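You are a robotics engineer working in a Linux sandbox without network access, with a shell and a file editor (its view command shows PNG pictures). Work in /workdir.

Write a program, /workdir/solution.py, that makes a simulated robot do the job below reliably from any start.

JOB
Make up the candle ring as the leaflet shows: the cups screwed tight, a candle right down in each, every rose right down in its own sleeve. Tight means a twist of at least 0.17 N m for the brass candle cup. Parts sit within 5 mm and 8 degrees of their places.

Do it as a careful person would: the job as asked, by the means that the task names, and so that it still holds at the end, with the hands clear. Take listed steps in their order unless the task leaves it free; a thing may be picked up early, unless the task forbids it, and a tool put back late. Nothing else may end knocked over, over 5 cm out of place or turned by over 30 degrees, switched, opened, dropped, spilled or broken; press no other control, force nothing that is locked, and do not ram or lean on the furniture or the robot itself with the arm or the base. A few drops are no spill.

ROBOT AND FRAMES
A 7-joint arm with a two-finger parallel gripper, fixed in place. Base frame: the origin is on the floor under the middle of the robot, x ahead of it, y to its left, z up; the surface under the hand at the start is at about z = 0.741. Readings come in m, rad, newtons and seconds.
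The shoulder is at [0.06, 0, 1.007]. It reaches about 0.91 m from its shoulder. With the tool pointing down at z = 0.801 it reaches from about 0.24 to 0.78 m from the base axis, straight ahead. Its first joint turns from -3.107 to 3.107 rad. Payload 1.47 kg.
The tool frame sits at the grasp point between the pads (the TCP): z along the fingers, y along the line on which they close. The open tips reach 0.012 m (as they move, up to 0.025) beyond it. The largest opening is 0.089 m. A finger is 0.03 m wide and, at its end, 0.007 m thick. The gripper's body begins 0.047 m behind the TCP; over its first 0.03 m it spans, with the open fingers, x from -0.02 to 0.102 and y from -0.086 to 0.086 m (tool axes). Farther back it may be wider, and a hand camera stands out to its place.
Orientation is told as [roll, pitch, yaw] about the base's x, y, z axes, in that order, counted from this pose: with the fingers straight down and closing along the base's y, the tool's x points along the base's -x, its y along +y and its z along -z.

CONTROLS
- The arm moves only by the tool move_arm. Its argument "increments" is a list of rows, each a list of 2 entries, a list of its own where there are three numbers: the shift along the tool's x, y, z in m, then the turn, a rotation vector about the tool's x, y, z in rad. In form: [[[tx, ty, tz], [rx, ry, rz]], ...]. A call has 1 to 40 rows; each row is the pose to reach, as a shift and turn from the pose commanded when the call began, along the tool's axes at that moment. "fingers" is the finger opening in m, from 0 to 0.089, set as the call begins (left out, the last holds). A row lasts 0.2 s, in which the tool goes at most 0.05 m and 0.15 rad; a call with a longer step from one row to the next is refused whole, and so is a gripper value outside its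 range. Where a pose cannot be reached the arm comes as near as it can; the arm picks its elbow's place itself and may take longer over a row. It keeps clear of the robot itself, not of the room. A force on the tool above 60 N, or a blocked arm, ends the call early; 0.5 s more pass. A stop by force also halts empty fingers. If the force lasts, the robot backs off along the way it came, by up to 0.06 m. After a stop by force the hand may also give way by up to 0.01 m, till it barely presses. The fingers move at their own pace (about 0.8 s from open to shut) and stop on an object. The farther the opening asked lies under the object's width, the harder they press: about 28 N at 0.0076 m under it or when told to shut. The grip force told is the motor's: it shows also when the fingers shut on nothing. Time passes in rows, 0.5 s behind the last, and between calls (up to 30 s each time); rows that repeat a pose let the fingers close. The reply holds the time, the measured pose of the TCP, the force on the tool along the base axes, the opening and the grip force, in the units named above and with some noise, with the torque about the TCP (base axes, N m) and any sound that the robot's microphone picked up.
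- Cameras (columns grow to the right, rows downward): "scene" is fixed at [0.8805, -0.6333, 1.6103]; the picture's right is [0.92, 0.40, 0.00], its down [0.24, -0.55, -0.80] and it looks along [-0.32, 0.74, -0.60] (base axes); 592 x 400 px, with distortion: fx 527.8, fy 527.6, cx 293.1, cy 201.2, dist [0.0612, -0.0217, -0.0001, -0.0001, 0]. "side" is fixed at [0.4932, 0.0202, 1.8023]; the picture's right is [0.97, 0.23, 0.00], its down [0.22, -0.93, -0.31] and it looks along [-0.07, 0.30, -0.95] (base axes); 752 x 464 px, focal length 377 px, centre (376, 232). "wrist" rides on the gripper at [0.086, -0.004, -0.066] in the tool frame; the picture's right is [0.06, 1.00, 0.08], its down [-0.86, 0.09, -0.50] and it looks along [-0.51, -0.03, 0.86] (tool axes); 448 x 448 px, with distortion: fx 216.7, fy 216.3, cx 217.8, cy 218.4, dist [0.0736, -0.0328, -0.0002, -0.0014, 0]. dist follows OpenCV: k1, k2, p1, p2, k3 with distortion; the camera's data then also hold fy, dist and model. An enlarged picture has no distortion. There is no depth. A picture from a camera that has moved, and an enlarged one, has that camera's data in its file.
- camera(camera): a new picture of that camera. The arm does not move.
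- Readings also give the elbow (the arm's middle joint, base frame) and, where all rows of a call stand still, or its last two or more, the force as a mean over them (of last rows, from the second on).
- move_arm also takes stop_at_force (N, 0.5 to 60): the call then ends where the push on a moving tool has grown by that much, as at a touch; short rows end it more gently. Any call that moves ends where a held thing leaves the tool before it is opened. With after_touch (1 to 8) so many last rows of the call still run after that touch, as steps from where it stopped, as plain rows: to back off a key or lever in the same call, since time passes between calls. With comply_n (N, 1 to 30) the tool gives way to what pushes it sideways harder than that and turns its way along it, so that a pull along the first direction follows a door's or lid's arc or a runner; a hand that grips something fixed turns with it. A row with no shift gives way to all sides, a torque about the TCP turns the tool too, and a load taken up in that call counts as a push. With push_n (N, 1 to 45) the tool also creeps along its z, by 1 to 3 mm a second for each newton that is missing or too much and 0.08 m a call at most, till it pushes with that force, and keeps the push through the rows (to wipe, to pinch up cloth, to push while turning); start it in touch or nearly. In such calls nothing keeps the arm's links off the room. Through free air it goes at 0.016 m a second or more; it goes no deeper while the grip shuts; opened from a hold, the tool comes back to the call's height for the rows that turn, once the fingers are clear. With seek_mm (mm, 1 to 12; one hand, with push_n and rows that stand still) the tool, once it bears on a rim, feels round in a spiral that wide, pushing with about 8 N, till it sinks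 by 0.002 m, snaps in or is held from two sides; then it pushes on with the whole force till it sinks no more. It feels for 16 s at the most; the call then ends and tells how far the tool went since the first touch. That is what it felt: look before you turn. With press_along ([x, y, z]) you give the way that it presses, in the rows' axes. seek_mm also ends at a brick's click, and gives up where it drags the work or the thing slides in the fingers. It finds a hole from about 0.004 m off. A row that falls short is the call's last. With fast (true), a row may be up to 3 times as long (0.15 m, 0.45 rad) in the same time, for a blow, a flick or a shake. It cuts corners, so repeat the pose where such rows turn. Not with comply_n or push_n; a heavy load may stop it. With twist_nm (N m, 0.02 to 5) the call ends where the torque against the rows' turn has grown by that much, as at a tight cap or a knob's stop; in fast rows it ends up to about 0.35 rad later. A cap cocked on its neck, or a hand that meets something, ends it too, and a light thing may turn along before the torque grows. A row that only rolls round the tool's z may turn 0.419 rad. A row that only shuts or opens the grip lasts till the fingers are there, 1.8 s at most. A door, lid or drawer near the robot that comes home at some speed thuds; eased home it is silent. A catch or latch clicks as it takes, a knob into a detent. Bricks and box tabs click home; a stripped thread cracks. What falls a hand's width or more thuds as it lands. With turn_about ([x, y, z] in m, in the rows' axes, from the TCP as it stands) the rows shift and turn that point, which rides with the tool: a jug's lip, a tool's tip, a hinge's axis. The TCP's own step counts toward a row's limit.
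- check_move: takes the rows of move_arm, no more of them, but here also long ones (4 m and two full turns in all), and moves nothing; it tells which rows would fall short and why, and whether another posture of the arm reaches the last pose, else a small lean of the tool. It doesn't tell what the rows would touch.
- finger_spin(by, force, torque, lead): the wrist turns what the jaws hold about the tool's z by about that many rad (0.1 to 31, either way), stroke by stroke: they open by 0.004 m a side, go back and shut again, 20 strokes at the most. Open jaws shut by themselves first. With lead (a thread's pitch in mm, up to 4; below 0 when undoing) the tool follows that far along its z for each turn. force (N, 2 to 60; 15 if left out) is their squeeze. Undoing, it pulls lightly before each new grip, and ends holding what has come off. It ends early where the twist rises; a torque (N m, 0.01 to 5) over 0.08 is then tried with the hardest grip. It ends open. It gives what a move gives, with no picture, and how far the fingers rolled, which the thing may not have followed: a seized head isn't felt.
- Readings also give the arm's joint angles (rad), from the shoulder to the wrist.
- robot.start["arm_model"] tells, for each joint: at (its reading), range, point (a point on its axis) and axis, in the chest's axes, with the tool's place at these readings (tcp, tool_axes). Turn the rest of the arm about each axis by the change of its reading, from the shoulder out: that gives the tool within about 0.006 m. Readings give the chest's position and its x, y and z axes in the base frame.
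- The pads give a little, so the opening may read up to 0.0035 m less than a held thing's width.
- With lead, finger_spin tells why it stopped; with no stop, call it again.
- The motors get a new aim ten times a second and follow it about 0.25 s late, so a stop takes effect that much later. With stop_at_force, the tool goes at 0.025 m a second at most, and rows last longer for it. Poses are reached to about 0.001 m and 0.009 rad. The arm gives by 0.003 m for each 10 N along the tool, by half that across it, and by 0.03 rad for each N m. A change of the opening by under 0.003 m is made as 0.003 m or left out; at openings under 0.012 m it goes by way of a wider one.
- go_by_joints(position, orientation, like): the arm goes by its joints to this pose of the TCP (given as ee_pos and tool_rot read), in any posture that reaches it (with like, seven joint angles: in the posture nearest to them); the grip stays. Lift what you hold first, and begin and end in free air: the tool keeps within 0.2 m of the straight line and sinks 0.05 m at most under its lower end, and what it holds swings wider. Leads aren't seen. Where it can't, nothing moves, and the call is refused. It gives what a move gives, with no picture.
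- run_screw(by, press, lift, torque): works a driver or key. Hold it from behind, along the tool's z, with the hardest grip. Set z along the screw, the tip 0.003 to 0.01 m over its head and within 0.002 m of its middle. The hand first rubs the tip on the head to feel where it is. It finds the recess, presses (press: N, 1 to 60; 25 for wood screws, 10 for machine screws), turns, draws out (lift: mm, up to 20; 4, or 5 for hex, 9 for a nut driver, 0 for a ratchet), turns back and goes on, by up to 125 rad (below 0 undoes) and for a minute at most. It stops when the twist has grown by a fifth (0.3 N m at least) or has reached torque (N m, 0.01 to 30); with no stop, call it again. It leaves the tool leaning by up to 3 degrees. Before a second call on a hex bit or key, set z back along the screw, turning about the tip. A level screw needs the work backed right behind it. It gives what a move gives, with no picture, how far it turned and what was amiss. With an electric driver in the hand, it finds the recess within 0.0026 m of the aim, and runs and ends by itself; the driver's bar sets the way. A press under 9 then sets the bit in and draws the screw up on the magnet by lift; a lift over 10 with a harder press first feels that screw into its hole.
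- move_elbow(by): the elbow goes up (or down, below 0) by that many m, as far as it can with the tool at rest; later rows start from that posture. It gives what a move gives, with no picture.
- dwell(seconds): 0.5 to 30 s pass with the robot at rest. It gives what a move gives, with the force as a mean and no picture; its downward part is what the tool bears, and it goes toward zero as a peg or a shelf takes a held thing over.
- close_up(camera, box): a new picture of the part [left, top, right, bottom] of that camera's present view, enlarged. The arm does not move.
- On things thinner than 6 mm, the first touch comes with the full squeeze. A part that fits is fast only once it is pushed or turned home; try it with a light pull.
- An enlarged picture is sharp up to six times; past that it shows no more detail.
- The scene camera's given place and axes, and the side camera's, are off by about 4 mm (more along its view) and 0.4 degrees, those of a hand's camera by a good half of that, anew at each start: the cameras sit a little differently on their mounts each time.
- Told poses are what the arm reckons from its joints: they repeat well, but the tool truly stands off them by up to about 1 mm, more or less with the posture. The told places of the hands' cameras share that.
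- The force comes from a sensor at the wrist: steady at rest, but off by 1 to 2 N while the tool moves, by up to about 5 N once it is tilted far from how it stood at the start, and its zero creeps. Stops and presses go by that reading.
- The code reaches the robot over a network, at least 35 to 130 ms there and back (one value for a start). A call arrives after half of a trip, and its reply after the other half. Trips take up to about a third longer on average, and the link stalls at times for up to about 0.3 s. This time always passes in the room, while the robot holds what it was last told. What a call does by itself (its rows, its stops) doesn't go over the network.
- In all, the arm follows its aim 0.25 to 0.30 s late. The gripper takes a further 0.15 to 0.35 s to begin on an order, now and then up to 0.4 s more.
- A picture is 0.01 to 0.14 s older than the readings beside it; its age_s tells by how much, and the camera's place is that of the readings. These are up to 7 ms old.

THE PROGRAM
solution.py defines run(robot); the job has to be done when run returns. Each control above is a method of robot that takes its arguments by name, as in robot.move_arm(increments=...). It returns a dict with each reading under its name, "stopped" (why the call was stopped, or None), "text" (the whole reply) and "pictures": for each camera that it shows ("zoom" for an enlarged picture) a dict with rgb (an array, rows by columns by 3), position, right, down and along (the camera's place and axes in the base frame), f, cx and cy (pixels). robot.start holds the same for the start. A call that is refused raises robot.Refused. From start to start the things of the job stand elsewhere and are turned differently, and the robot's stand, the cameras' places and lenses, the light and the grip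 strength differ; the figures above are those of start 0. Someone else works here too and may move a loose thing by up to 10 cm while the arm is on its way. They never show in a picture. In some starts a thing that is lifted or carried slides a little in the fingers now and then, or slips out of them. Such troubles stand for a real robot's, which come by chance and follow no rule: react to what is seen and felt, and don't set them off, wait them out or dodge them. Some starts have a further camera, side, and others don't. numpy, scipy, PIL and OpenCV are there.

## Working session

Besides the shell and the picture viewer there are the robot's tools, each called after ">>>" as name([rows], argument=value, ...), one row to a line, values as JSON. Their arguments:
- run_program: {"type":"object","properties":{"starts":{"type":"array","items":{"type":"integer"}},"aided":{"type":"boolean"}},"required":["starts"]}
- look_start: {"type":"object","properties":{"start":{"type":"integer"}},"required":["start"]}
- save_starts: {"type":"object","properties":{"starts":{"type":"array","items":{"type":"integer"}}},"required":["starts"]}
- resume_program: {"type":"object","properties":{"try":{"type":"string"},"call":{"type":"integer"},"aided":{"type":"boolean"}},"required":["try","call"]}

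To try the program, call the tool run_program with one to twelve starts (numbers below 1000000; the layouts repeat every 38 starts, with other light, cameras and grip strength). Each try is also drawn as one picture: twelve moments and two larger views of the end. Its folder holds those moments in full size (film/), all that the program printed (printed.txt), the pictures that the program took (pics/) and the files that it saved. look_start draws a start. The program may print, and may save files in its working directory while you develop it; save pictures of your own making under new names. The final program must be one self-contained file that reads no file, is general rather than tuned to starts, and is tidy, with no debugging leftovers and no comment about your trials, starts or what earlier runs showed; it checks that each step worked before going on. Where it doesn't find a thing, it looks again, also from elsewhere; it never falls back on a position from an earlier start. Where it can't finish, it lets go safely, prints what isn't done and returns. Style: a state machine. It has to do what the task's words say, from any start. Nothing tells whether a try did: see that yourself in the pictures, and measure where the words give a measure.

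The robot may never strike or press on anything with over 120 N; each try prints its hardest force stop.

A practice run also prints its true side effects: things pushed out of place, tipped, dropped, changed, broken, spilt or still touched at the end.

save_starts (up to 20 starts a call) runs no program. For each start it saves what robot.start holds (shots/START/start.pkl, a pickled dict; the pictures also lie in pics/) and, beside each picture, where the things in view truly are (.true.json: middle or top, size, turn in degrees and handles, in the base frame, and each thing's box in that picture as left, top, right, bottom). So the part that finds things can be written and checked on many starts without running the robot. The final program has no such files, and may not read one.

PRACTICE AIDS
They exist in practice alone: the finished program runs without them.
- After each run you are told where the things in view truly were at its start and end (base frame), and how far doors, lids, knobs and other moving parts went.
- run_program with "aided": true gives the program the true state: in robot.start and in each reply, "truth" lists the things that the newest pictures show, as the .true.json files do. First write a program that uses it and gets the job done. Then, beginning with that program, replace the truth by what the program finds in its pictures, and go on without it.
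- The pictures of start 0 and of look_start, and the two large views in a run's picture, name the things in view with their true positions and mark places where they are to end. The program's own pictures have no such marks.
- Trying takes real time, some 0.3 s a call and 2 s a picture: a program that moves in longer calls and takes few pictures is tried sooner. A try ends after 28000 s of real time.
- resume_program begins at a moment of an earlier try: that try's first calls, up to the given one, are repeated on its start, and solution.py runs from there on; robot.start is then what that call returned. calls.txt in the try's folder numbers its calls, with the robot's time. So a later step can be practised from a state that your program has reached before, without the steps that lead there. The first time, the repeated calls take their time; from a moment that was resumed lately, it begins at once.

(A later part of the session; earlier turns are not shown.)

```bash
cd /workdir && cat src/50_parts.py src/60_room.py
```

```text
# ---------------------------------------------------------------- the parts

class Part(Body):
    """A part of the kit. Its axis runs from the foot, which goes into the ring, to the top.

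    The tables of each kind are in catalogue size. CENTRE is the station by which the part
    is sighted. MOUTH is the foot's height as it meets its seat, ENTRY how far it then slides
    in and REST its height in the end. GRIPS are rows of station, width and cost, BITES say
    how far the finger tips go past the station and SLANTS how far the fingers may lean from
    the axis, in degrees, the best first.
    """

    PLAIN = 0.5

    def __init__(self, name, ring, palette, centre, axis=UP, buried=0.0):
        self.name, self.palette, self.tall, self.wide = name, palette, ring.tall, ring.wide
        super().__init__(centre, axis, self.CYLINDERS, self.RIMS, self.CONES)
        size = np.array([ring.tall, ring.tall, ring.wide])
        self.cylinders, self.rims, self.cones = self.cylinders * size, self.rims * size[1:], self.cones * size[1:]
        self.put(centre, axis)
        self.seated, self.buried = False, buried

    @property
    def centre(self):
        return self.at(self.CENTRE * self.tall)

    def put(self, centre, axis):
        self.foot, self.axis = centre - unit(axis) * self.CENTRE * self.tall, unit(axis)

    def posed(self, centre, axis):
        other = copy.copy(self)
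        other.put(centre, axis)
        return other

    def refine(self, views, doubts, span, axes=np.eye(3), guess=None):
        """Fits the pose to the edges and tells the share of them that was found.

        The doubts are those of a shift along and a turn about the given axes; the fit may
        start from a guess at the part's axis.
        """
        def model(numbers):
            return self.posed(self.centre + axes @ numbers[:3], turn(axes @ numbers[3:]) @ self.axis)

        start = 0.0 if guess is None else np.append(np.zeros(3), turn_vector(swing(self.axis, guess)) @ axes)
        numbers, share = fit_edges(views, model, doubts, span, start)
        self.put(model(numbers).centre, model(numbers).axis)
        return share

    def measure(self, views):
        """Finds the part near its present pose in views from several sides; tells how well."""
        return self.refine(views, [0.01] * 3 + [0.02] * 3, 0.012)

    def shows_in(self, view):
        """Whether a view shows the part where it is thought to be."""
        seen = copy.copy(self)
        return seen.refine([view], [0.001] * 3 + [0.02] * 3, 0.008) > 0.5 and norm(seen.centre - self.centre) < 0.0035

    def measure_in_hand(self, view, tool):
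        """Finds how the part sits between the fingers, which leave it little play across them."""
        return self.refine([view], [0.0015, 0.001, 0.002, 0.04, 0.04, 0.04], 0.01, tool)


class Cup(Part):
    CYLINDERS = [(0.0, 0.0135, 0.0128), (0.015, 0.0165, 0.0214), (0.0165, 0.037, 0.0132)]
    RIMS = [(0.0165, 0.0216), (0.037, 0.0136), (0.037, 0.0102)]
    CONES = []
    CENTRE, MOUTH, ENTRY, REST = 0.022, 0.0643, 0.0065, 0.0555
    GRIPS = [(0.029, 0.0263, 0.0)]
    BITES = (0.009, 0.005, 0.002)
    SLANTS, SLANT_COST = (0, 10, -10, 20, -20, 30, -30, 40, -40), 0.15
    PLAIN = 0.75


class Candle(Part):
    CYLINDERS = [(0.0, 0.05, 0.0097), (0.05, 0.095, 0.009), (0.095, 0.115, 0.005)]
    RIMS = [(0.0, 0.0098)]
    CONES = [(0.0, 0.0098, 0.022, 0.0098), (0.022, 0.0098, 0.055, 0.0094),
             (0.055, 0.0094, 0.09, 0.0088), (0.09, 0.0088, 0.107, 0.0027)]
    CENTRE, MOUTH, ENTRY, REST = 0.07, 0.0925, 0.022, 0.0705
    GRIPS = [(0.08, 0.0185, 0.0)]
    BITES = (0.016, 0.008, 0.002)
    SLANTS, SLANT_COST = (0, 10, -10, 20, -20, 30, 40, 50), 0.03

    def hides(self, points, eye):
        return super().hides(points, eye) | ((points - self.foot) @ self.axis < self.buried - 0.001)

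    def measure(self, views):
        return self.refine(views, [0.005, 0.005, 0.001] + [0.02] * 3, 0.008)


class Rose(Part):
    """Its head is too ragged for an outline and is sighted by colour."""

    CYLINDERS = [(0.0, 0.035, 0.0024), (0.037, 0.065, 0.0186)]
    RIMS = []
    CONES = [(0.002, 0.0024, 0.027, 0.0024)]
    CENTRE, MOUTH, ENTRY, REST = 0.0535, 0.072, 0.0235, 0.0485
    GRIPS = [(0.0505, 0.0372, 0.0)]
    BITES = (0.012, 0.009, 0.005)
    SLANTS, SLANT_COST = (30, 35, 40, 45, 50, 55, 20, 10), 0.05

    def image(self, view):
        return np.dstack([super().image(view), np.float32(0.4 * self.palette.green(view.rgb))])

    def outline(self, eye):
        points, tangents = super().outline(eye)
        radius, toward = self.cylinders[0, 2], unit(eye - self.foot)
        side = unit(np.cross(self.axis, toward))
        spokes = heading(np.linspace(0.5, np.pi - 0.5, 7))[:, :2] @ [side, np.cross(side, toward)]
        return np.vstack([points, self.at(radius) + radius * spokes]), np.vstack([tangents, np.cross(toward, spokes)])

    def head(self, view, span):
        """The point beside the centre, at most the span off, where a view shows the head, or None."""
        step, radius = 0.0007, self.cylinders[1, 2]
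        grid = lattice(self.centre, span + 1.6 * radius, step, *across(unit(self.centre - view.eye)))
        petals = getattr(self.palette, self.name.split()[0])(view.sample(grid)) * view.shows(grid)
        fill = band_mean(petals, 0, radius / step) - band_mean(petals, 1.3 * radius / step, 1.6 * radius / step)
        fill *= norm(grid - self.centre) < span
        if fill.max() < 0.35:
            return None
        petals *= norm(grid - grid[np.unravel_index(fill.argmax(), fill.shape)]) < 1.3 * radius
        return np.tensordot(petals, grid) / petals.sum()

    def stem_scores(self, views, axes):
        """How well a green stem shows in the views, for each of these axes through the head."""
        points = self.centre - axes[:, None] * np.linspace(0.024, 0.05, 9)[:, None] * self.tall
        scores = []
        for view in views:
            toward = unit(self.centre - view.eye)
            green = cv2.GaussianBlur(np.float32(self.palette.green(view.rgb)), (0, 0),
                                     0.001 * view.focal / view.depth(self.centre))
            aside = 0.0055 * self.wide * unit(np.cross(axes, toward))[:, None]
            ridge = view.sample(points, green) - sum(view.sample(points + k * aside, green) for k in (-1, 1)) / 2
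            plain = view.shows(points) & (norm(np.cross(points - self.centre, toward)) > 0.022 * self.wide)
            scores.append(((ridge - 0.15) * plain).mean(1))
        return np.mean(scores, 0)

    def measure(self, views):
        heads = [self.head(view, 0.015) for view in views]
        if any(head is None for head in heads):
            return 0.0
        centre, misses = crossing([v.eye for v in views], [unit(head - v.eye) for v, head in zip(views, heads)])
        self.put(centre, self.axis)
        axes = all_ways(6000)
        scores = self.stem_scores(views, axes)
        if misses.max() > 0.005 or scores.max() < 0.04:
            return 0.0
        self.put(centre, axes[scores.argmax()])
        return self.refine(views, [0.0015] * 3 + [0.1] * 3, 0.003)

    def shows_in(self, view):
        head = self.head(view, 0.01)
        if head is None or norm(head - self.centre) > 0.005:
            return False
        return abs(self.axis[2]) > 0.9 or self.stem_scores([view], self.axis[None])[0] >= 0

    def measure_in_hand(self, view, tool):
        head = self.head(view, 0.012)
        if head is not None and norm(head - self.centre) > 0.004:
            self.put(head, self.axis)
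        axes = unit(lattice(self.axis, 0.4, 0.02, *across(self.axis))).reshape(-1, 3)
        guess = axes[np.argmax(self.stem_scores([view], axes) - norm(axes - self.axis) ** 2)]
        return self.refine([view], [0.0015, 0.001, 0.0015, 0.05, 0.05, 0.05], 0.008, tool, guess)


def vote(views, points, images):
    """The mean that the views' images have where they show these tables of points."""
    total, count = 0.0, 0.5
    for view, image in zip(views, images):
        shown = np.all([view.shows(table) for table in points], 0)
        total = total + shown * np.min([view.sample(table, image) for table in points], 0)
        count = count + shown
    return np.float32(total / count)


class Overview:
    """What a sweep of pictures shows on the table."""

    STEP = 0.003

    def __init__(self, views, ring, palette):
        self.views, self.ring, self.palette = views, ring, palette
        self.grid = lattice(at_height(ring.centre, ring.table), 0.66, self.STEP)

    def images(self, colour):
        return [colour(cv2.GaussianBlur(np.float32(view.rgb), (0, 0), 0.7)) for view in self.views]

    def blocks(self):
        """The broad and the narrow wooden block that the kit comes with, or None for each."""
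        ring, found = self.ring, []
        height = 0.0285 * ring.tall
        wood = vote(self.views, [self.grid + height * UP, self.grid], self.images(self.palette.wood))
        wood = ramp(wood, 0.1, 0.5) * (ring.plate().distance(self.grid) > 0.001)
        for half in np.array([[0.104, 0.067], [0.104, 0.027]]) * ring.wide:
            best, most = None, 0.6
            for angle in np.arange(0, 180, 1.5) * DEG:
                gaps = Block(np.zeros(3), [*half, height], angle).distance(lattice(0.0, 0.17, self.STEP))
                inside, about = gaps < 0, (gaps > 0) & (gaps < 0.012)
                score = cv2.filter2D(wood, -1, inside / inside.sum() - about / about.sum())
                if score.max() > most:
                    centre = self.grid[np.unravel_index(score.argmax(), score.shape)]
                    best, most = Block(centre, [*half, height], angle), score.max()
            if best is not None:
                wood *= best.distance(self.grid) > 0.003
            found.append(best)
        return found

    def candles_in(self, block):
        """The candles that hide the block's holes."""
        ring = self.ring
        holes = block.centre + np.outer([-0.0705, 0.0, 0.0705], block.axes[:, 0]) * ring.wide
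        woods = [self.palette.wood(self.colours(lattice(hole + 0.036 * ring.tall * UP, 0.004, 0.002))) for hole in holes]
        return [Candle("candle", ring, self.palette, hole + UP * (0.01 + Candle.CENTRE) * ring.tall, UP, 0.022 * ring.tall)
                for hole, wood in zip(holes, woods) if wood.mean() < 0.4]

    def colours(self, points):
        """The colours that the views show at a table of points."""
        return np.vstack([view.sample(points)[view.shows(points)] for view in self.views])

    def blobs(self, colour):
        """The middles of things of this colour that are about as large as a cup or a rose."""
        images, radius = self.images(colour), 0.016 * self.ring.wide / (2 * self.STEP)
        levels = [self.grid[::2, ::2] + UP * height for height in np.arange(0.012, 0.125, 0.007)]
        votes = ndimage.gaussian_filter1d([vote(self.views, [level], images) for level in levels], 1.0, axis=0)
        cores = np.array([band_mean(layer ** 2, 0, radius) for layer in votes])
        scores = cores - np.array([band_mean(layer ** 2, 1.6 * radius, 2.2 * radius) for layer in votes])
        return [(levels[cores[:, row, column].argmax()][row, column], scores.max(0)[row, column])
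                for row, column in peaks(scores.max(0), 1.7 * radius, 0.17, 8)]


# ---------------------------------------------------------------- the room

def fine_detail(view):
    """A view's local contrast at half size, with a fourth channel that is 1 where it is valid."""
    logs = np.log(cv2.pyrDown(np.float32(view.rgb)) + 15)
    valid = cv2.erode(view.unmasked[::2, ::2] * (logs.max(2) > 2.8), disc(2))
    return np.dstack([np.tanh(6 * (logs - cv2.GaussianBlur(logs, (0, 0), 2.0))), np.float32(valid)])


def edge_points(view, others):
    """Where the edges of a view lie in space, found by sweeping a level plane through the others."""
    own, details = fine_detail(view), [fine_detail(other) for other in others]
    size = len(own)
    corners = view.middle + np.array([[-50, -50], [50, -50], [50, 50], [-50, 50]])
    nearness = np.arange(0.7, 10.0, 0.06)
    costs = np.empty((len(nearness), size, size), np.float32)
    for index, near in enumerate(nearness):
        plane = view.on_level(corners, view.eye[2] - 1 / near)
        total, count = 0.15, 0.5
        for other, detail in zip(others, details):
            warp = cv2.getPerspectiveTransform(np.float32(other.project(plane) / 2), np.float32(corners / 2))
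            warped = cv2.warpPerspective(detail, warp, (size, size))
            unlike = cv2.blur(cv2.transform(cv2.absdiff(warped, own), np.array([[1, 1, 1, 0]]) / 3), (5, 5))
            total, count = total + np.minimum(unlike, 0.45) * warped[..., 3], count + warped[..., 3]
        costs[index] = total / count
    grey = cv2.pyrDown(view.rgb)
    rows, columns = np.nonzero((cv2.Canny(grey, 25, 50) > 0) * own[..., 3])
    costs = costs[:, rows, columns]
    best = costs.argmin(0)
    rival = np.where(np.abs(np.arange(len(nearness))[:, None] - best) > 4, costs, 1.0).min(0)
    sure = costs.min(0) < 0.8 * rival
    rays = view.ray(2 * np.column_stack([columns, rows])[sure])
    return view.eye - rays / rays[:, 2:] / nearness[best[sure], None]


def point_cloud(views):
    """The edge points on which several views agree."""
    clouds = [edge_points(view, sorted(views, key=lambda other: norm(other.eye - view.eye))[1:5])
              for view in views]
    points = np.vstack(clouds)
    votes = sum(np.isfinite(cKDTree(cloud).query(points, distance_upper_bound=0.008)[0]) for cloud in clouds)
    points = points[votes >= 2]
    return points[cKDTree(points).query_ball_point(points, 0.02, return_length=True) >= 8]


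class Block:
    """An upright box, turned by an angle."""

    def __init__(self, centre, half, angle=0.0):
        self.centre, self.half, self.axes = np.array(centre), np.array(half), turn(UP * angle)

    def distance(self, points):
        return box_distance(*np.moveaxis(np.abs((points - self.centre) @ self.axes) - self.half, -1, 0))


class Room:
    """What the arm has to keep off. Until the table has been surveyed, the floor is set high."""

    CELL = 0.01

    def __init__(self, floor):
        self.floor = floor
        self.fixtures = [Block([0.0, 0.045, 0.37], [0.17, 0.175, 0.37]),
                         Body([-0.11, 0.175, 0.0], UP, [0.0, 1.6, 0.025])]
        self.ring, self.blocks, self.parts = None, [], []
        self.corner, self.field = None, None

    def set_clutter(self, points):
        """Takes these points for the tops of things that stand on the table."""
        self.corner = np.array([-0.5, -1.0, self.floor])
        cells = np.int32(np.round((points - self.corner) / self.CELL))
        tops = np.zeros((170, 220), np.float32)
        cells = cells[np.all((cells[:, :2] >= 0) & (cells[:, :2] < tops.shape), 1)]
        np.maximum.at(tops, tuple(cells[:, :2].T), cells[:, 2] + 1)
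        filled = np.arange(65) < cv2.morphologyEx(tops, cv2.MORPH_CLOSE, disc(4))[..., None]
        self.field = np.float32(ndimage.distance_transform_edt(~filled) - 1.0) * self.CELL

    def distance(self, points, ignore=()):
        """How far the points are from the nearest thing, the floor and the ignored aside."""
        gaps = np.min([fixture.distance(points) for fixture in self.fixtures], 0)
        if self.field is not None:
            cells = np.moveaxis((points - self.corner) / self.CELL, -1, 0)
            gaps = np.minimum(gaps, ndimage.map_coordinates(self.field, cells, order=1, mode="nearest"))
        for things, reach in ((self.parts, 0.15), (self.blocks + [self.ring], 0.25)):
            for thing in things:
                if thing is not None and thing not in ignore:
                    near = norm(points - thing.centre) < reach
                    gaps[near] = np.minimum(gaps[near], thing.distance(points[near]))
        return gaps
```

```bash
cd /workdir && cat src/70_scout.py src/80_planner.py
```

```text
# ---------------------------------------------------------------- looking about

class Scout:
    """Carries the hand camera about and keeps the room up to date."""

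    def __init__(self, arm):
        self.arm, self.room = arm, arm.room
        self.shoulder = arm.chain.shoulder
        self.level = arm.place[2] - 0.28
        self.palette = None

    @property
    def ring(self):
        return self.room.ring

    def outward(self, point):
        return bearing(point - self.shoulder)

    def look_from(self, eye, yaw, lean, target=None, radius=None):
        """A picture from about this place, or None if the arm cannot get there."""
        options = list(itertools.product((0.0, -0.05, 0.05, -0.1), (0.0, 0.25, -0.25)))
        try:
            self.arm.aim([eye + shift * heading(self.outward(eye)) for shift, _ in options],
                         [attitude(yaw, lean + more) for _, more in options], np.abs(options) @ [30, 4])
        except Trouble:
            return None
        return self.arm.picture(target, radius)

    def rough_ring(self, centre):
        """The ring, as two pictures from either side of this place show it."""
        sightings = []
        for yaw in self.outward(centre) + np.array([-1.3, 1.3, 0.0]):
            view = self.look_from(centre + 0.1 * heading(yaw) + 0.38 * UP, yaw, 15 * DEG)
            for middle, radius in find_wreaths(view, self.level)[:1] if view else ():
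                self.palette = Palette(table_colour(view, middle))
                view = self.arm.picture(middle, 1.7 * radius)
                ring = find_ring(view, self.palette, middle, radius)
                sightings += [(view, ring)] if ring else []
            if len(sightings) == 2:
                (view, ring), (_, other) = sightings
                centre, misses = crossing(*zip(*((v.eye, unit(r.centre - v.eye)) for v, r in sightings)))
                if misses.max() < 0.008 and abs(wrap(ring.bow - other.bow)) < 0.1:
                    return Ring(centre, ring.radius * view.depth(centre) / view.depth(ring.centre), ring.bow)
                sightings.pop(0)
        return None

    def search_ring(self):
        for reach, yaw in itertools.product((0.48, 0.56), (0.4, -0.1, 0.85, -0.6, 1.3, -1.1)):
            view = self.look_from(at_height(self.shoulder + reach * heading(yaw), self.level + 0.46), yaw, 30 * DEG)
            for centre, _ in find_wreaths(view, self.level) if view else ():
                self.room.ring = self.rough_ring(centre)
                if self.ring is not None:
                    return
        raise Trouble("the ring is nowhere to be seen")

    def measure_ring(self):
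        """Looks at the ring from all round, which also shows how the camera truly sits."""
        ring, views = self.ring, []
        self.room.floor = ring.centre[2] + 0.09
        for side, lean, slant in np.array([(140, 0, 20), (90, -20, 35), (70, 40, -10), (0, 0, 20), (0, 50, -25),
                                           (-70, 40, -10), (-90, -20, 35), (-140, 0, 20)]) * DEG:
            yaw = self.outward(ring.centre) + side
            eye = ring.centre + 0.29 * (np.sin(slant) * heading(yaw) + np.cos(slant) * UP)
            views.append(self.look_from(eye, yaw, lean, ring.centre, 1.35 * ring.radius))
        views = list(filter(None, views))
        self.arm.fix = calibrate(views, self.palette, ring)
        measure_height(views, ring)

    def sweep(self):
        """Pictures of the whole table, from well above it."""
        ring, views = self.ring, []
        reach = max(norm((ring.centre - self.shoulder)[:2]), 0.46)
        for out, span, lean in ((-0.07, -1.05, 5), (0.01, 0.95, 40), (0.09, -0.8, 55)):
            for yaw in self.outward(ring.centre) + np.linspace(-1, 1, 7) * span * (0.46 / reach) ** 0.7:
                eye = at_height(self.shoulder + (reach + out) * heading(yaw), ring.table + 0.43)
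                views.append(self.look_from(eye, yaw, lean * DEG))
        views = list(filter(None, views))
        if len(views) < 10:
            raise Trouble("too little of the table could be looked at")
        return views

    def close_views(self, point, radius, count=2):
        """Enlarged pictures of a place, aslant from different sides."""
        options = np.array(list(itertools.product(round_about(24), np.array([52, 40]) * DEG, np.array([-20, 0]) * DEG)))
        yaws, slants, leans = options.T
        rays = heading(yaws) * np.sin(slants)[:, None] + np.outer(np.cos(slants), UP)
        tools = np.array([attitude(yaw, lean) for yaw, lean in zip(yaws, leans)])
        sight = self.room.distance(point + np.linspace(0.07, 0.2, 10)[:, None, None] * rays).min(0)
        costs = 2 * ramp(sight, 0.03, 0.0) - 3 * slants
        views = []
        while len(views) < count:
            open_ = np.flatnonzero(np.isfinite(costs))
            chosen = open_[self.arm.aim(point + 0.27 * rays[open_], tools[open_], costs[open_])]
            views.append(self.arm.picture(point, radius))
            apart = np.abs(wrap(yaws - yaws[chosen]))
            costs[(apart < 55 * DEG) | (apart > 140 * DEG)] = np.inf
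        return views

    def inspect(self, guesses):
        """The first of these guesses at one thing that a close look bears out, or None."""
        views = self.close_views(guesses[0].centre, 0.075 * self.ring.tall)
        return next((part for part in guesses if part.measure(views) > part.PLAIN), None)

    def survey(self, wanted):
        """Maps the table, and finds the loose parts of the wanted names."""
        room, ring, palette = self.room, self.ring, self.palette
        overview = Overview(self.sweep(), ring, palette)
        broad, narrow = overview.blocks()
        room.blocks = [block for block in (broad, narrow) if block]
        if broad:
            red, blue = palette.tints(overview.colours(lattice(broad.centre + broad.half[2] * UP, 0.03, 0.005)))
            palette.wood_yellow = np.median(-blue - 1.3 * red)
        hints = [[candle] for candle in (overview.candles_in(narrow) if narrow else ())]
        for colour in ("yellow", "pink", "purple"):
            for point, _ in overview.blobs(getattr(palette, colour)):
                hints.append([Cup("cup", ring, palette, point + 0.005 * UP)] * (colour == "yellow")
                             + [Rose(f"{colour} rose", ring, palette, point)])
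        cloud = point_cloud(overview.views)
        cloud = cloud[cloud[:, 2] > ring.table + 0.025]
        room.floor = ring.table
        room.set_clutter(np.vstack([cloud] + [part.at(part.cylinders[-1, 1]) for part, *_ in hints]))
        self.overview = overview
        room.parts = [part for part in room.parts if part.seated]
        missing = list(wanted)
        for guesses in hints:
            taken = [part.centre for part in room.parts] + list(ring.seat(Ring.STUDS, Cup.REST))
            if norm(taken - guesses[0].centre).min() < 0.02 or all(part.name not in missing for part in guesses):
                continue
            part = self.inspect(guesses)
            if part is not None and part.name in missing:
                missing.remove(part.name)
                room.parts.append(part)
        room.field = None
        room.set_clutter(cloud[room.distance(cloud) > 0.018])
        return missing


# ---------------------------------------------------------------- choosing grips

class Hold:
    """A way for a part to sit between the fingers: its centre and axis in the tool frame."""

    ROLLS = round_about(24)

    def __init__(self, part, station, width, bite, slant, cost):
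        self.part, self.width, self.slant, self.cost = part, width, slant, cost
        self.axis = -np.array([np.sin(slant), 0.0, np.cos(slant)])
        aside = -np.clip(np.sin(2 * slant), -0.8, 0.8) * (part.BITES[0] - bite)
        self.centre = np.array([aside, 0.0, finger_reach(width) - bite]) + self.axis * (part.CENTRE - station) * part.tall

    def held(self, place, tool):
        """The part as it stands when the tool has this pose."""
        return self.part.posed(place + tool @ self.centre, tool @ self.axis)

    def note(self, part, place, tool):
        self.centre, self.axis = (part.centre - place) @ tool, part.axis @ tool

    def hull(self):
        part, spokes = self.part.posed(self.centre, self.axis), heading(round_about(8))[:, :2] @ across(self.axis)
        return np.vstack([part.at(station) + radius * spokes for start, end, radius in part.cylinders
                          for station in np.linspace(start, end, 3)])

    def fits(self, lens):
        """Whether the shut hand touches the part with its pads alone."""
        balls = hand_balls(self.width + 0.002, lens)
        return np.all(self.part.posed(self.centre, self.axis).distance(balls[:, :3]) > balls[:, 3] + 0.0003)

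    def poses(self, centre, axis):
        """The tool's poses, all round the part's axis, that put the part at this pose."""
        def frame(along, side):
            return np.stack(np.broadcast_arrays(along, side, np.cross(along, side)), -1)

        own = frame(self.axis, unit([0.0, 1.0, 0.0] - self.axis * self.axis[1]))
        tools = frame(axis, heading(self.ROLLS)[:, :2] @ across(axis)) @ own.T
        return centre - tools @ self.centre, tools


Stance = namedtuple("Stance", "cost hold place tool posture opening")


class Planner:
    """Chooses how the hand takes a part and how it puts it down."""

    def __init__(self, arm):
        self.arm = arm

    def holds(self, part, slants):
        holds = [Hold(part, station, width * part.wide, bite, slant * DEG,
                      cost + 0.3 * shallow + part.SLANT_COST * abs(slant - slants[0]))
                 for station, width, cost in part.GRIPS
                 for shallow, bite in enumerate(part.BITES) for slant in slants]
        return [hold for hold in holds if hold.fits(self.arm.lens[0])]

    def stances(self, holds, centre, axis):
        """The free and reachable stances of the hand about a part at this pose, the best first."""
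        arm, found = self.arm, []
        if not holds:
            return found
        places, tools = map(np.concatenate, zip(*(hold.poses(centre, axis) for hold in holds)))
        owners = np.repeat(holds, len(Hold.ROLLS))
        above = tools[:, 2, 2] < -0.4
        places, tools, owners = places[above], tools[above], owners[above]
        if not above.any():
            return found
        postures, reached = arm.chain.solve(places, tools)
        reached &= arm.chain.solve(places + HOVER * UP, tools, postures)[1]
        for hold in holds:
            own = np.flatnonzero(reached & (owners == hold))
            if len(own) == 0:
                continue
            low = arm.gaps(postures[own], hold.width, [hold.part])[1]
            for play, extra in ((0.02, 0.0), (0.009, 0.4)):
                gaps, floors = arm.gaps(postures[own], hold.width + play, [hold.part])
                costs = hold.cost + extra + 2.5 * ramp(gaps, 0.014, 0.0) ** 2 + 0.4 * arm.effort(postures[own])
                costs += ramp(postures[own, 3], 0.9, 0.5) + ramp(np.abs(postures[own, 6]), 2.7, 3.1)
                found += [Stance(cost, hold, places[k], tools[k], postures[k], hold.width + play)
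                          for k, cost, free in zip(own, costs, np.min([gaps, floors, low], 0) > 0.002) if free]
        return sorted(found, key=lambda stance: stance.cost)

    def for_both(self, holds, part, centre, axis):
        """The stances for taking a part whose holds also serve to put it at this pose."""
        takes = self.stances(holds, part.centre, part.axis)
        puts = self.stances(list({take.hold: None for take in takes}), centre, axis)
        later = {put.hold: put.cost - put.hold.cost for put in reversed(puts)}
        return sorted((take for take in takes if take.hold in later), key=lambda take: take.cost + later[take.hold])
```

```bash
cd /workdir && cat src/90_job.py dev/spy.py dev/hook.py dev/w.py dev/lib.py
```

```text
# ---------------------------------------------------------------- the job

class Step:
    """One part of a name that belongs at one seat of the ring."""

    def __init__(self, name, angle):
        self.name, self.angle = name, angle
        self.part, self.done = None, False

    def __str__(self):
        return f"the {self.name} at {self.angle / DEG:.0f} degrees from the bow"


class Job:
    """The state machine. Each state does one thing, checks it and returns the next state."""

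    TIGHT = 0.17
    TIGHTEN_TO = 0.28

    def __init__(self, robot):
        self.room = Room(robot.start["ee_pos"][2] - 0.12)
        self.arm = Arm(robot, self.room)
        self.scout, self.planner = Scout(self.arm), Planner(self.arm)
        self.steps, self.step = [], None
        self.stances, self.stance = [], None
        self.setbacks = 0

    @property
    def ring(self):
        return self.room.ring

    @property
    def held(self):
        return self.arm.load.held(self.arm.place, self.arm.tool)

    def run(self):
        state = self.find_ring
        while state is not None:
            state = self.enter(state)

    def enter(self, state):
        try:
            return state()
        except Trouble as trouble:
            print(f"{state.__name__}: {trouble}")
            self.setbacks += 1
            return self.recover if self.setbacks < 1 else None

    # -- states

    def find_ring(self):
        self.scout.search_ring()
        self.scout.measure_ring()
        return self.read_leaflet

    def read_leaflet(self):
        roses = [("pink rose", 140), ("yellow rose", 100), ("purple rose", 20)]
        self.steps = ([Step("cup", angle) for angle in Ring.STUDS]
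                      + [Step(name, (side * angle) % 360 * DEG) for name, angle in roses for side in (1, -1)]
                      + [Step("candle", angle) for angle in Ring.STUDS])
        return self.survey

    def survey(self):
        self.scout.survey([step.name for step in self.steps if step.part is None])
        return self.choose

    def choose(self):
        self.step = next((step for step in self.steps if not step.done), None)
        if self.step is None:
            return self.finish
        loose = [part for part in self.room.parts if part.name == self.step.name and not part.seated]
        if not loose:
            raise Trouble(f"no loose {self.step.name} was found")
        plans = [self.planner.for_both(self.planner.holds(part, part.SLANTS), part, self.seat_for(part), UP)
                 for part in loose]
        if not any(plans):
            raise Trouble(f"no {self.step.name} can be gripped as it lies")
        self.stances = min(filter(None, plans), key=lambda stances: stances[0].cost)
        return self.pick

    def pick(self):
        arm = self.arm
        stance = self.hover(self.stances)
        hold, part = stance.hold, stance.hold.part
        arm.fingers(stance.opening)
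        if not part.shows_in(arm.picture(part.centre, 0.06)):
            raise Trouble(f"the {part.name} is no longer where it was")
        if arm.feel(stance.place, stance.tool) and norm(arm.place - stance.place) > 0.003:
            raise Trouble(f"the hand met something on its way down to the {part.name}")
        arm.settle(stance.place)
        arm.fingers(0.0)
        if abs(arm.opening / hold.width - 1) > 0.25:
            raise Trouble(f"the fingers did not shut on the {part.name}")
        hold.note(part, arm.place, arm.tool)
        hold.centre[1] = 0.0
        arm.load = hold
        self.room.parts.remove(part)
        arm.line(arm.place + HOVER * UP, step=0.008)
        return self.carry

    def carry(self):
        arm, hold = self.arm, self.arm.load
        stances = self.planner.stances([hold], self.seat_for(hold.part), UP)
        if self.step.name == "cup":
            stances.sort(key=lambda stance: stance.cost + 0.2 * arm.chain.roll_sense * stance.posture[6])
        self.hover(stances)
        return self.insert

    def insert(self):
        arm, part = self.arm, self.arm.load.part
        self.look_at_hold()
        self.set_foot(self.ring.seat(self.step.angle, part.MOUTH) + 0.02 * UP)
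        self.follow_ring()
        self.look_at_hold()
        mouth = self.ring.seat(self.step.angle, part.MOUTH)
        entry = part.ENTRY * part.tall
        self.set_foot(mouth + 0.005 * UP)
        arm.feel(arm.place - (entry + 0.01) * UP, force=3, step=0.0015)
        print(part.name, "sunk", (mouth[2] - self.held.foot[2]) * 1000, "of", entry * 1000, arm.force)
        if mouth[2] - self.held.foot[2] < 0.55 * entry:
            arm.press(4, seek_mm=5)
            print("   seek", (mouth - self.held.foot) @ arm.tool * 1000, (mouth[2] - self.held.foot[2]) * 1000)
        if mouth[2] - self.held.foot[2] < 0.55 * entry:
            raise Trouble(f"the {part.name} did not go in")
        return self.screw if self.step.name == "cup" else self.let_go

    def screw(self):
        arm, part = self.arm, self.arm.load.part
        pivot, opening = self.seat_for(part), arm.load.width + 0.012
        for _ in range(20):
            arc = arm.free_arc(pivot, 1, opening, [part])
            if arm.screw(pivot, arc, push_n=3, press_along=(-UP @ arm.tool).tolist(), twist_nm=0.1):
                return self.tighten
            hold, arm.load = arm.load, None
            arm.fingers(opening)
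            arm.screw(pivot, -arm.free_arc(pivot, -1, opening, [part]))
            arm.fingers(0.0)
            arm.load = hold
        raise Trouble("the cup does not get tight")

    def tighten(self):
        arm = self.arm
        for _ in range(20):
            arm.screw(self.seat_for(arm.load.part), 0.03)
            print("   twist", arm.torque, end="")
            if arm.torque[2] > self.TIGHTEN_TO:
                print()
                return self.let_go
        raise Trouble("the cup does not get tight")

    def let_go(self):
        arm, part = self.arm, self.arm.load.part
        arm.load = None
        arm.fingers(self.stance.opening)
        arm.line(arm.place + HOVER * UP, step=0.01)
        part.put(self.seat_for(part), UP)
        part.seated, self.step.part, self.step.done = True, part, True
        self.room.parts.append(part)
        return self.choose

    def recover(self):
        return None

    def finish(self):
        self.arm.line(self.arm.place + 0.1 * UP)
        return None

    # -- helpers

    def seat_for(self, part):
        """Where the centre of a part is when it is right down in the present step's seat."""
        return self.ring.seat(self.step.angle, part.REST + part.CENTRE)

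    def hover(self, stances):
        """Goes to just above the first of these stances that the arm can get to."""
        for self.stance in stances[:8]:
            try:
                self.arm.travel(self.stance.place + HOVER * UP, self.stance.tool)
                return self.stance
            except Slipped:
                raise
            except Trouble:
                continue
        raise Trouble("the hand finds no way there")

    def look_at_hold(self):
        arm, part = self.arm, self.held
        view = arm.picture(part.at(0.6 * part.CENTRE * part.tall), 0.05)
        part = self.held
        before = part.foot
        share = part.measure_in_hand(view, arm.tool)
        print("   hold", round(share, 2), ((part.foot - before) @ arm.tool * 1000).round(1), (part.axis @ arm.tool).round(3))
        if share < 0.45:
            raise Trouble(f"the {part.name} is not seen as it should sit in the fingers")
        arm.load.note(part, arm.place, arm.tool)

    def set_foot(self, point):
        """Holds the part upright with its foot at this point."""
        arm, part = self.arm, self.held
        tool = swing(part.axis, UP) @ arm.tool
        place = point - arm.load.held(np.zeros(3), tool).foot
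        arm.feel(place, tool)
        arm.settle(arm.place + point - self.held.foot, within=0.0003)

    def follow_ring(self):
        ring = self.ring
        view = self.arm.picture(ring.seat(self.step.angle), 0.09 * ring.wide)
        filled = {step.angle: step.part for step in self.steps if step.part}
        pairs = []
        for angle in Ring.SLEEVES:
            if not any(abs(angle - other) < 0.01 for other in filled):
                spot = spot_sleeve(view, self.scout.palette, ring.seat(angle), ring.wide, 0.01)
                pairs += [] if spot is None else [(ring.seat(angle), spot)]
        for angle, part in filled.items():
            seen = copy.copy(part)
            if part.name == "cup" and seen.refine([view], [0.004, 0.004, 0.0007] + [0.003] * 3, 0.008) > part.PLAIN:
                pairs.append((part.centre, seen.centre))
        if not pairs:
            raise Trouble("the ring is no longer where it was")
        old, new = np.array(pairs).swapaxes(0, 1) - ring.centre
        weights = 1 / (0.0002 + 0.006 * norm(old + ring.centre - ring.seat(self.step.angle)))

        def residuals(numbers):
            misses = (old @ turn(UP * numbers[2]).T - new)[:, :2] + numbers[:2]
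            return np.append(np.arcsinh(misses * weights[:, None]), numbers / [0.004, 0.004, 0.03])

        *shift, angle = least_squares(residuals, np.zeros(3), x_scale=0.01).x
        print("   ring", len(pairs), np.round(np.array(shift) * 1000, 1), round(angle / DEG, 2))
        for part in self.room.parts:
            if part.seated:
                part.put(ring.centre + [*shift, 0] + turn(UP * angle) @ (part.centre - ring.centre), part.axis)
        ring.centre, ring.bow = ring.centre + [*shift, 0], ring.bow + angle


def run(robot):
    Job(robot).run()


class Spy:
    """dev only: logs every reply"""
    def __init__(s, robot):
        s._r=robot; s.start=robot.start; s.Refused=robot.Refused; s._n=0; s._f=open('replies.txt','w')
    def __getattr__(s,name):
        fn=getattr(s._r,name)
        def go(**k):
            try: r=fn(**k)
            except s.Refused as e:
                print('REFUSED',name,e,np.round(k.get('like',0),2),np.round(s.last.get('joint angles',0),2),file=s._f,flush=True); raise
            s._n+=1
            a={x:(np.round(y,4).tolist() if not isinstance(y,str) else y) for x,y in k.items() if x not in('increments','like','position','orientation','camera')}
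            if 'increments' in k: a['rows']=(len(k['increments']),np.round(k['increments'][-1],4).tolist())
            t=' '.join(l.split(': ',1)[1] if l.startswith(('time_s','ee_pos','tool_rot','ft_force','torque','grip_')) else l[:200] for l in r['text'].split('\n') if not l.startswith(('chest','elbow','joints allow','joint angles','mean force'))).replace(', ',',') if name!='close_up' else ''
            print(s._n,name,a,t,file=s._f,flush=True)
            s.last=r
            return r
        return go

import pickle as _pk, os as _os, builtins as _b, traceback as _tb, time as _time, sys as _sys, glob as _glob
def print(*a,**k):
    if 'file' in k: return _b.print(*a,**k)
    with open('log.txt','a') as f: _b.print(*a,file=f,**k)
np.set_printoptions(precision=4,suppress=True,linewidth=170,legacy='1.25')
class _P(_pk.Pickler):
    def persistent_id(s,o):
        if isinstance(o,Spy): return 'robot'
        if isinstance(o,type) and globals().get(o.__name__) is o and o.__module__==Job.__module__: return o.__name__
        if isinstance(o,Overview) and not s.full: return 'none'
        if isinstance(o,np.ndarray) and o.size>2e6:
            n=_os.path.abspath('big%d.npy'%int(abs(float(o.sum()))*100))
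            if not _os.path.exists(n): np.save(n,o)
            return n
def _dump(o,name,full=False):
    with open(name,'wb') as f: p=_P(f); p.full=full; p.dump(o)
def _load(name,robot=None):
    class U(_pk.Unpickler):
        def persistent_load(s,i): return robot if i=='robot' else None if i=='none' else np.load(i) if i.endswith('.npy') else globals()[i]
    return U(open(name,'rb')).load()
def _watch(cls,name,spy,say=None):
    f=getattr(cls,name)
    def g(self,*a,**k):
        _dump((self,a,k),'w/%04d_%s_%s.pkl'%(spy._n,name,getattr(self,'name','').replace(' ','')),True)
        r=f(self,*a,**k)
        if say: say(self,r)
        return r
    setattr(cls,name,g)
def run(robot):
    spy=Spy(robot); _os.makedirs('w',exist_ok=True); _os.makedirs('st',exist_ok=True); t0=_time.time()
    for c in (Cup,Rose,Candle):
        _watch(c,'measure',spy,lambda s,r: (r>s.PLAIN or s.name!='cup') and print('   seen',spy._n,s.name,round(r,2),s.centre,s.axis.round(2)))
        _watch(c,'measure_in_hand',spy); _watch(c,'shows_in',spy)
    _watch(Overview,'blocks',spy)
    try:
        if _os.path.exists('/workdir/dev/resume.txt'):
            name=open('/workdir/dev/resume.txt').read().split()[0]; job=_load(name,spy)
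            n,st=_os.path.basename(name)[:-4].split('_',1); spy._n=int(n); state=getattr(job,st)
        else: job=Job(spy); state=job.find_ring
        while state is not None:
            _dump(job,'st/%04d_%s.pkl'%(spy._n,state.__name__))
            if state.__name__ in('pick','survey','finish','recover'): print('[%d %s %.0fs]'%(spy._n,state.__name__,_time.time()-t0),job.step,*(['slant %.0f cost %.2f'%(job.stances[0].hold.slant/DEG,job.stances[0].cost)] if state.__name__=='pick' else []))
            state=job.enter(state)
    except Exception: print(_tb.format_exc()); _b.print('CRASH')
# w.py cols size files... : replay watched calls and draw
from lib import *
T=[]
for f in sys.argv[3:]:
    o,a,k=load(f); name=os.path.basename(f)[5:].rsplit('_',1)[0]
    p=type(o)(o.name,o,o.palette,o.centre,UP,getattr(o,"buried",.022)); p.foot,p.axis=o.foot,o.axis
    r=getattr(p,name)(*a,**k); print(f.split('start')[-1][:-4],np.round(r,2),p.centre,p.axis.round(2))
    T+=[draw(v,p) for v in (a[0] if isinstance(a[0],list) else [a[0]])]
show(T,int(sys.argv[1]),int(sys.argv[2]))
import glob, pickle, sys, os, json, time
src=''.join(open(f).read() for f in sorted(glob.glob('/workdir/src/*.py')))
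open('/tmp/all_src.py','w').write(src)
exec(compile(src,'/tmp/all_src.py','exec'))
from PIL import Image
np.set_printoptions(precision=4,suppress=True,linewidth=170,legacy='1.25')
def revive(v):
    if isinstance(v,dict) and v.get('isview'):
        o=View.__new__(View); o.__dict__.update(v); return o
    if isinstance(v,list): return [revive(x) for x in v]
    if isinstance(v,dict): return {k:revive(x) for k,x in v.items()}
    return v
def data(s):
    return revive(pickle.load(open(sorted(glob.glob(f'/workdir/runs/*_start{s}/data.pkl'))[-1],'rb')))
def show(tiles,cols,size=None,out='/workdir/v/m.png'):
    T=[]
    for t in tiles:
        t=np.clip(t,0,255).astype('uint8')
        if t.ndim==2: t=np.dstack([t]*3)
        if size: t=cv2.resize(t,(size,int(size*t.shape[0]/t.shape[1])),interpolation=cv2.INTER_AREA)
        T.append(t)
    h=max(t.shape[0] for t in T); w=max(t.shape[1] for t in T)
    M=np.zeros((h*((len(T)+cols-1)//cols),w*cols,3),'uint8')
    for k,t in enumerate(T): M[k//cols*h:k//cols*h+t.shape[0],k%cols*w:k%cols*w+t.shape[1]]=t
    Image.fromarray(M).save(out)
def truth(s):
    th={}
    for f in glob.glob(f'/workdir/shots/{s}/pics/*.true.json'):
        for t in json.load(open(f))['things']: th[(t['name'],tuple(t['centre']))]=t
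    return list(th.values())
def draw(v,body,im=None,col=(255,0,0),cover=None):
    im=v.rgb.copy() if im is None else im
    for p in Sighting(v,body).pixels: cv2.circle(im,np.int32(p*16),16,col,-1,shift=4)
    return im
def setup(s):
    D=data(s); ring=Ring.__new__(Ring); ring.__dict__.update(D['ring']); pal=Palette([1,1,1]); pal.__dict__.update(D['palette'])
    return D,ring,pal
SS=(2,3,4,5,7,8,9,10,12,13)
def load(name):
    class U(pickle.Unpickler):
        def persistent_load(s,i): return None if i in('robot','none') else np.load(i) if i.endswith('.npy') else globals()[i]
    return U(open(name,'rb')).load()
```

```bash
cd /workdir && ls runs | tail -8; ls runs/017_start1 runs/017_start1/w runs/017_start1/st; cat runs/017_start1/log.txt; cat runs/017_start11/log.txt
```

```text
015_start4
015_start5
015_start7
015_start8
015_start9
016_start0
017_start1
017_start11
runs/017_start1:
big91665512.npy
calls.txt
film
film.png
log.txt
pics
printed.txt
replies.txt
solution.py
st
w

runs/017_start1/st:
0001_find_ring.pkl
0026_read_leaflet.pkl
0026_survey.pkl
0118_choose.pkl
0118_pick.pkl
0129_carry.pkl
0132_insert.pkl
0142_screw.pkl
0155_tighten.pkl
0164_let_go.pkl
0166_choose.pkl
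0166_pick.pkl
0172_carry.pkl
0174_insert.pkl
0183_screw.pkl
0196_tighten.pkl
0205_let_go.pkl
0207_choose.pkl
0207_pick.pkl
0213_carry.pkl
0215_insert.pkl
0227_screw.pkl
0240_tighten.pkl
0249_let_go.pkl
0251_choose.pkl
0251_pick.pkl
0260_carry.pkl
0263_insert.pkl
0275_let_go.pkl
0277_choose.pkl
0277_pick.pkl
0285_carry.pkl
0286_insert.pkl
0299_let_go.pkl
0301_choose.pkl
0301_pick.pkl
0309_carry.pkl
0312_insert.pkl
0325_let_go.pkl
0327_choose.pkl
0327_pick.pkl

runs/017_start1/w:
0068_blocks_.pkl
0074_measure_candle.pkl
0078_measure_candle.pkl
0082_measure_candle.pkl
0086_measure_cup.pkl
0090_measure_cup.pkl
0094_measure_cup.pkl
0098_measure_cup.pkl
0098_measure_yellowrose.pkl
0102_measure_cup.pkl
0102_measure_yellowrose.pkl
0106_measure_pinkrose.pkl
0110_measure_pinkrose.pkl
0114_measure_purplerose.pkl
0118_measure_purplerose.pkl
0123_shows_in_cup.pkl
0133_measure_in_hand_cup.pkl
0139_measure_in_hand_cup.pkl
0168_shows_in_cup.pkl
0175_measure_in_hand_cup.pkl
0178_measure_in_hand_cup.pkl
0210_shows_in_cup.pkl
0216_measure_in_hand_cup.pkl
0222_measure_in_hand_cup.pkl
0254_shows_in_pinkrose.pkl
0264_measure_in_hand_pinkrose.pkl
0270_measure_in_hand_pinkrose.pkl
0279_shows_in_pinkrose.pkl
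0287_measure_in_hand_pinkrose.pkl
0293_measure_in_hand_pinkrose.pkl
0305_shows_in_yellowrose.pkl
0313_measure_in_hand_yellowrose.pkl
0319_measure_in_hand_yellowrose.pkl
0329_shows_in_yellowrose.pkl
[26 survey 27s] None
   seen 74 candle 0.89 [0.7566 0.0263 0.8815] [ 0. -0.  1.]
   seen 78 candle 0.87 [0.7197 0.1026 0.8811] [ 0. -0.  1.]
   seen 82 candle 0.86 [0.6829 0.1799 0.8813] [ 0. -0.  1.]
   seen 86 cup 0.97 [0.5486 0.0042 0.8224] [0. 0. 1.]
   seen 90 cup 0.98 [0.4431 0.0307 0.8225] [0. 0. 1.]
   seen 94 cup 0.96 [ 0.652  -0.0934  0.8221] [0. 0. 1.]
   seen 98 yellow rose 0.6 [0.1653 0.3645 0.8547] [0.3  0.37 0.88]
   seen 102 yellow rose 1.0 [0.2052 0.2614 0.8549] [-0.  0.  1.]
   seen 106 pink rose 0.68 [0.2767 0.5234 0.8566] [ 0.01 -0.02  1.  ]
   seen 110 pink rose 1.0 [0.0467 0.4521 0.8553] [-0.  0.  1.]
   seen 114 purple rose 0.93 [0.1063 0.5441 0.8554] [0.01 0.01 1.  ]
   seen 118 purple rose 1.0 [0.3226 0.6312 0.8551] [-0.    0.01  1.  ]
[118 pick 135s] the cup at 60 degrees from the bow slant 0 cost 0.37
   hold 1.0 [-0.9 -0.1 -1.1] [ 0.003  0.    -1.   ]
   ring 1 [0.1 0.3] -0.04
   hold 1.0 [ 0.1  0.2 -0.2] [ 0.003 -0.003 -1.   ]
cup sunk 6.153404610139024 of 6.630000000000002 [0.5 0.1 0.4]
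   twist [ 0.01 -0.02  0.18]   twist [0.05 0.03 0.2 ]   twist [0.06 0.03 0.22]   twist [-0.01  0.02  0.23]   twist [0.01 0.02 0.25]   twist [0.01 0.04 0.25]   twist [0.   0.07 0.25]   twist [0.01 0.08 0.24]   twist [-0.02  0.01  0.5 ]
[166 pick 253s] the cup at 180 degrees from the bow slant 0 cost 0.13
   hold 1.0 [ 0.   0.3 -0.8] [ 0.002  0.002 -1.   ]
   ring 2 [-0.2 -0.7] 0.01
   hold 1.0 [-0.4 -0.2 -0.1] [ 0.004  0.002 -1.   ]
cup sunk 6.147162800697825 of 6.630000000000002 [0.1 0.  0. ]
   twist [0.02 0.02 0.19]   twist [0.04 0.04 0.21]   twist [-0.01  0.05  0.22]   twist [0.01 0.04 0.22]   twist [0.02 0.06 0.26]   twist [0.01 0.06 0.24]   twist [0.05 0.04 0.25]   twist [-0.02  0.04  0.25]   twist [-0.02  0.07  0.43]
[207 pick 368s] the cup at 300 degrees from the bow slant 0 cost 1.10
   hold 1.0 [ 0.1 -0.1 -0.4] [ 0.008  0.002 -1.   ]
   ring 2 [ 0.6 -0.8] 0.05
   hold 0.98 [-0.3  0.2 -0.3] [ 0.006  0.001 -1.   ]
cup sunk 6.302040145241272 of 6.630000000000002 [ 0.2  0.1 -0.2]
   twist [-0.03 -0.03  0.17]   twist [-0.04  0.02  0.17]   twist [-0.04 -0.03  0.18]   twist [-0.01 -0.02  0.19]   twist [-0.05  0.01  0.21]   twist [0.   0.   0.22]   twist [-0.05  0.01  0.22]   twist [-0.01  0.01  0.22]   twist [-0.02  0.01  0.33]
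[251 pick 470s] the pink rose at 140 degrees from the bow slant 30 cost 0.36
   hold 1.0 [ 0.9 -0.3 -2.1] [-0.524  0.011 -0.852]
   ring 3 [-0.9  0.8] -0.0
   hold 0.96 [-0.6  0.5  1.9] [-0.493  0.006 -0.87 ]
pink rose sunk 24.514534432210077 of 23.970000000000006 [-0.4  0.7 -0.1]
[277 pick 494s] the pink rose at 220 degrees from the bow slant 30 cost 0.47
   hold 1.0 [ 1.7 -0.1  1.4] [-0.492 -0.003 -0.871]
   ring 3 [ 0.1 -0.7] -0.13
   hold 1.0 [ 1.   0.  -2.4] [-0.511 -0.004 -0.859]
pink rose sunk 0.02255057793087989 of 23.970000000000006 [-0.5  0.5 -1. ]
   seek [-12.6224  -0.5978 -19.8692] 23.527420954697398
[301 pick 520s] the yellow rose at 100 degrees from the bow slant 30 cost 0.30
   hold 1.0 [ 1.6  0.4 -3.1] [-0.531 -0.009 -0.847]
   ring 2 [0.5 1.6] 0.01
   hold 1.0 [ 1.2  0.1 -2.6] [-0.554 -0.009 -0.832]
yellow rose sunk -3.0070089536993194 of 23.970000000000006 [1.3 1.8 0.6]
   seek [-14.0845  -0.6407 -12.3132] 18.18760218137605
[327 pick 553s] the yellow rose at 260 degrees from the bow slant 30 cost 1.67
pick: the yellow rose is no longer where it was
[28 survey 27s] None
   seen 74 candle 0.83 [ 0.7519 -0.0136  0.7521] [-0.  0.  1.]
   seen 78 candle 0.83 [0.7241 0.0541 0.7511] [-0. -0.  1.]
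   seen 82 candle 0.82 [0.6959 0.1211 0.7516] [-0.  0.  1.]
   seen 88 cup 0.98 [ 0.5718 -0.0458  0.6898] [-0.  0.  1.]
   seen 94 cup 0.95 [0.5343 0.0699 0.689 ] [-0.  0.  1.]
   seen 100 cup 0.96 [ 0.5016 -0.0351  0.6898] [-0. -0.  1.]
   seen 106 yellow rose 1.0 [0.2246 0.3053 0.6879] [-0.77 -0.63  0.01]
   seen 110 yellow rose 0.96 [0.0958 0.4906 0.6901] [-0.89  0.45  0.05]
   seen 114 pink rose 0.84 [0.1734 0.4224 0.6862] [-0.98 -0.2   0.  ]
   seen 118 pink rose 1.0 [0.3059 0.6909 0.6869] [0.8  0.6  0.01]
   seen 122 purple rose 1.0 [0.4244 0.4364 0.6879] [-0.36 -0.93  0.02]
   seen 126 purple rose 1.0 [0.4143 0.5718 0.6896] [ 0.7  -0.71  0.04]
[126 pick 133s] the cup at 60 degrees from the bow slant 0 cost 0.38
   hold 0.98 [ 0.7  0.6 -1. ] [ 0.005  0.001 -1.   ]
   ring 2 [-0.1  2.3] 0.25
   hold 0.98 [-0.2 -0.  -0.6] [ 0.004 -0.001 -1.   ]
cup sunk 4.279995838968431 of 7.150000000000002 [-0.2 -0.3  0.2]
   twist [0.01 0.01 0.22]   twist [-0.02  0.04  0.23]   twist [-0.03  0.04  0.22]   twist [-0.02  0.03  0.27]   twist [-0.01  0.04  0.25]   twist [-0.03  0.    0.28]   twist [-0.01  0.01  0.29]
[174 pick 266s] the cup at 180 degrees from the bow slant 0 cost 0.20
   hold 1.0 [ 1.7  0.2 -2.4] [ 0.005 -0.008 -1.   ]
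   ring 2 [ 0.6 -2. ] 0.27
   hold 0.98 [ 0.  -0.1 -0. ] [ 0.003 -0.008 -1.   ]
cup sunk -2.021962211735673 of 7.150000000000002 [-0.3 -0.2 -0.3]
   seek [-2.4381  3.8246 -3.9906] 3.990245539094883
screw: the cup slipped out of the fingers
```

View /workdir/start0/pics/000_scene.png

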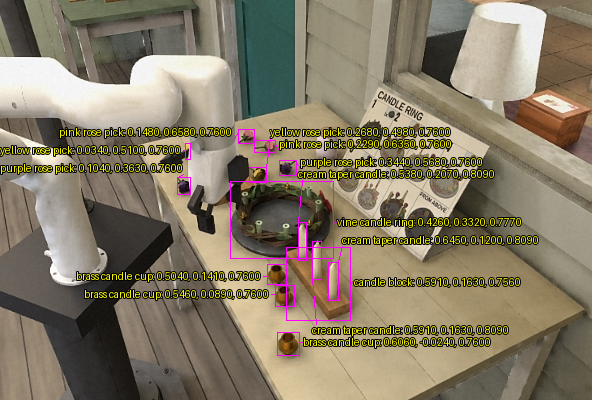

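```bash
cd /workdir/dev && R=../runs/017_start1/w; python w.py 3 448 $R/0264* $R/0270* $R/0287* $R/0293* $R/0313* $R/0319* $R/0305* $R/0329* $R/0098_measure_y*
```

```text
1/w/0264_measure_in_hand_pinkrose 1.0 [0.5947 0.2702 0.9646] [0.01 0.02 1.  ]
1/w/0270_measure_in_hand_pinkrose 0.96 [0.5945 0.2705 0.9458] [-0.02 -0.03  1.  ]
1/w/0287_measure_in_hand_pinkrose 1.0 [0.4947 0.3871 0.962 ] [-0.01 -0.01  1.  ]
1/w/0293_measure_in_hand_pinkrose 1.0 [0.4938 0.3885 0.9484] [0.01 0.02 1.  ]
1/w/0313_measure_in_hand_yellowrose 1.0 [0.5663 0.1942 0.966 ] [ 0.01 -0.04  1.  ]
1/w/0319_measure_in_hand_yellowrose 1.0 [0.5655 0.1945 0.9495] [ 0.   -0.03  1.  ]Traceback (most recent call last):
    return bound(*args, **kwds)
numpy._core._exceptions._UFuncOutputCastingError: Cannot cast ufunc 'multiply' output from dtype('float64') to dtype('bool') with casting rule 'same_kind'

During handling of the above exception, another exception occurred:

Traceback (most recent call last):
  File "/workdir/dev/w.py", line 7, in <module>
    r=getattr(p,name)(*a,**k); print(f.split('start')[-1][:-4],np.round(r,2),p.centre,p.axis.round(2))
                                                               ~~~~~~~~^^^^^
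numpy._core._exceptions._UFuncOutputCastingError: Cannot cast ufunc 'multiply' output from dtype('float64') to dtype('bool') with casting rule 'same_kind'
```

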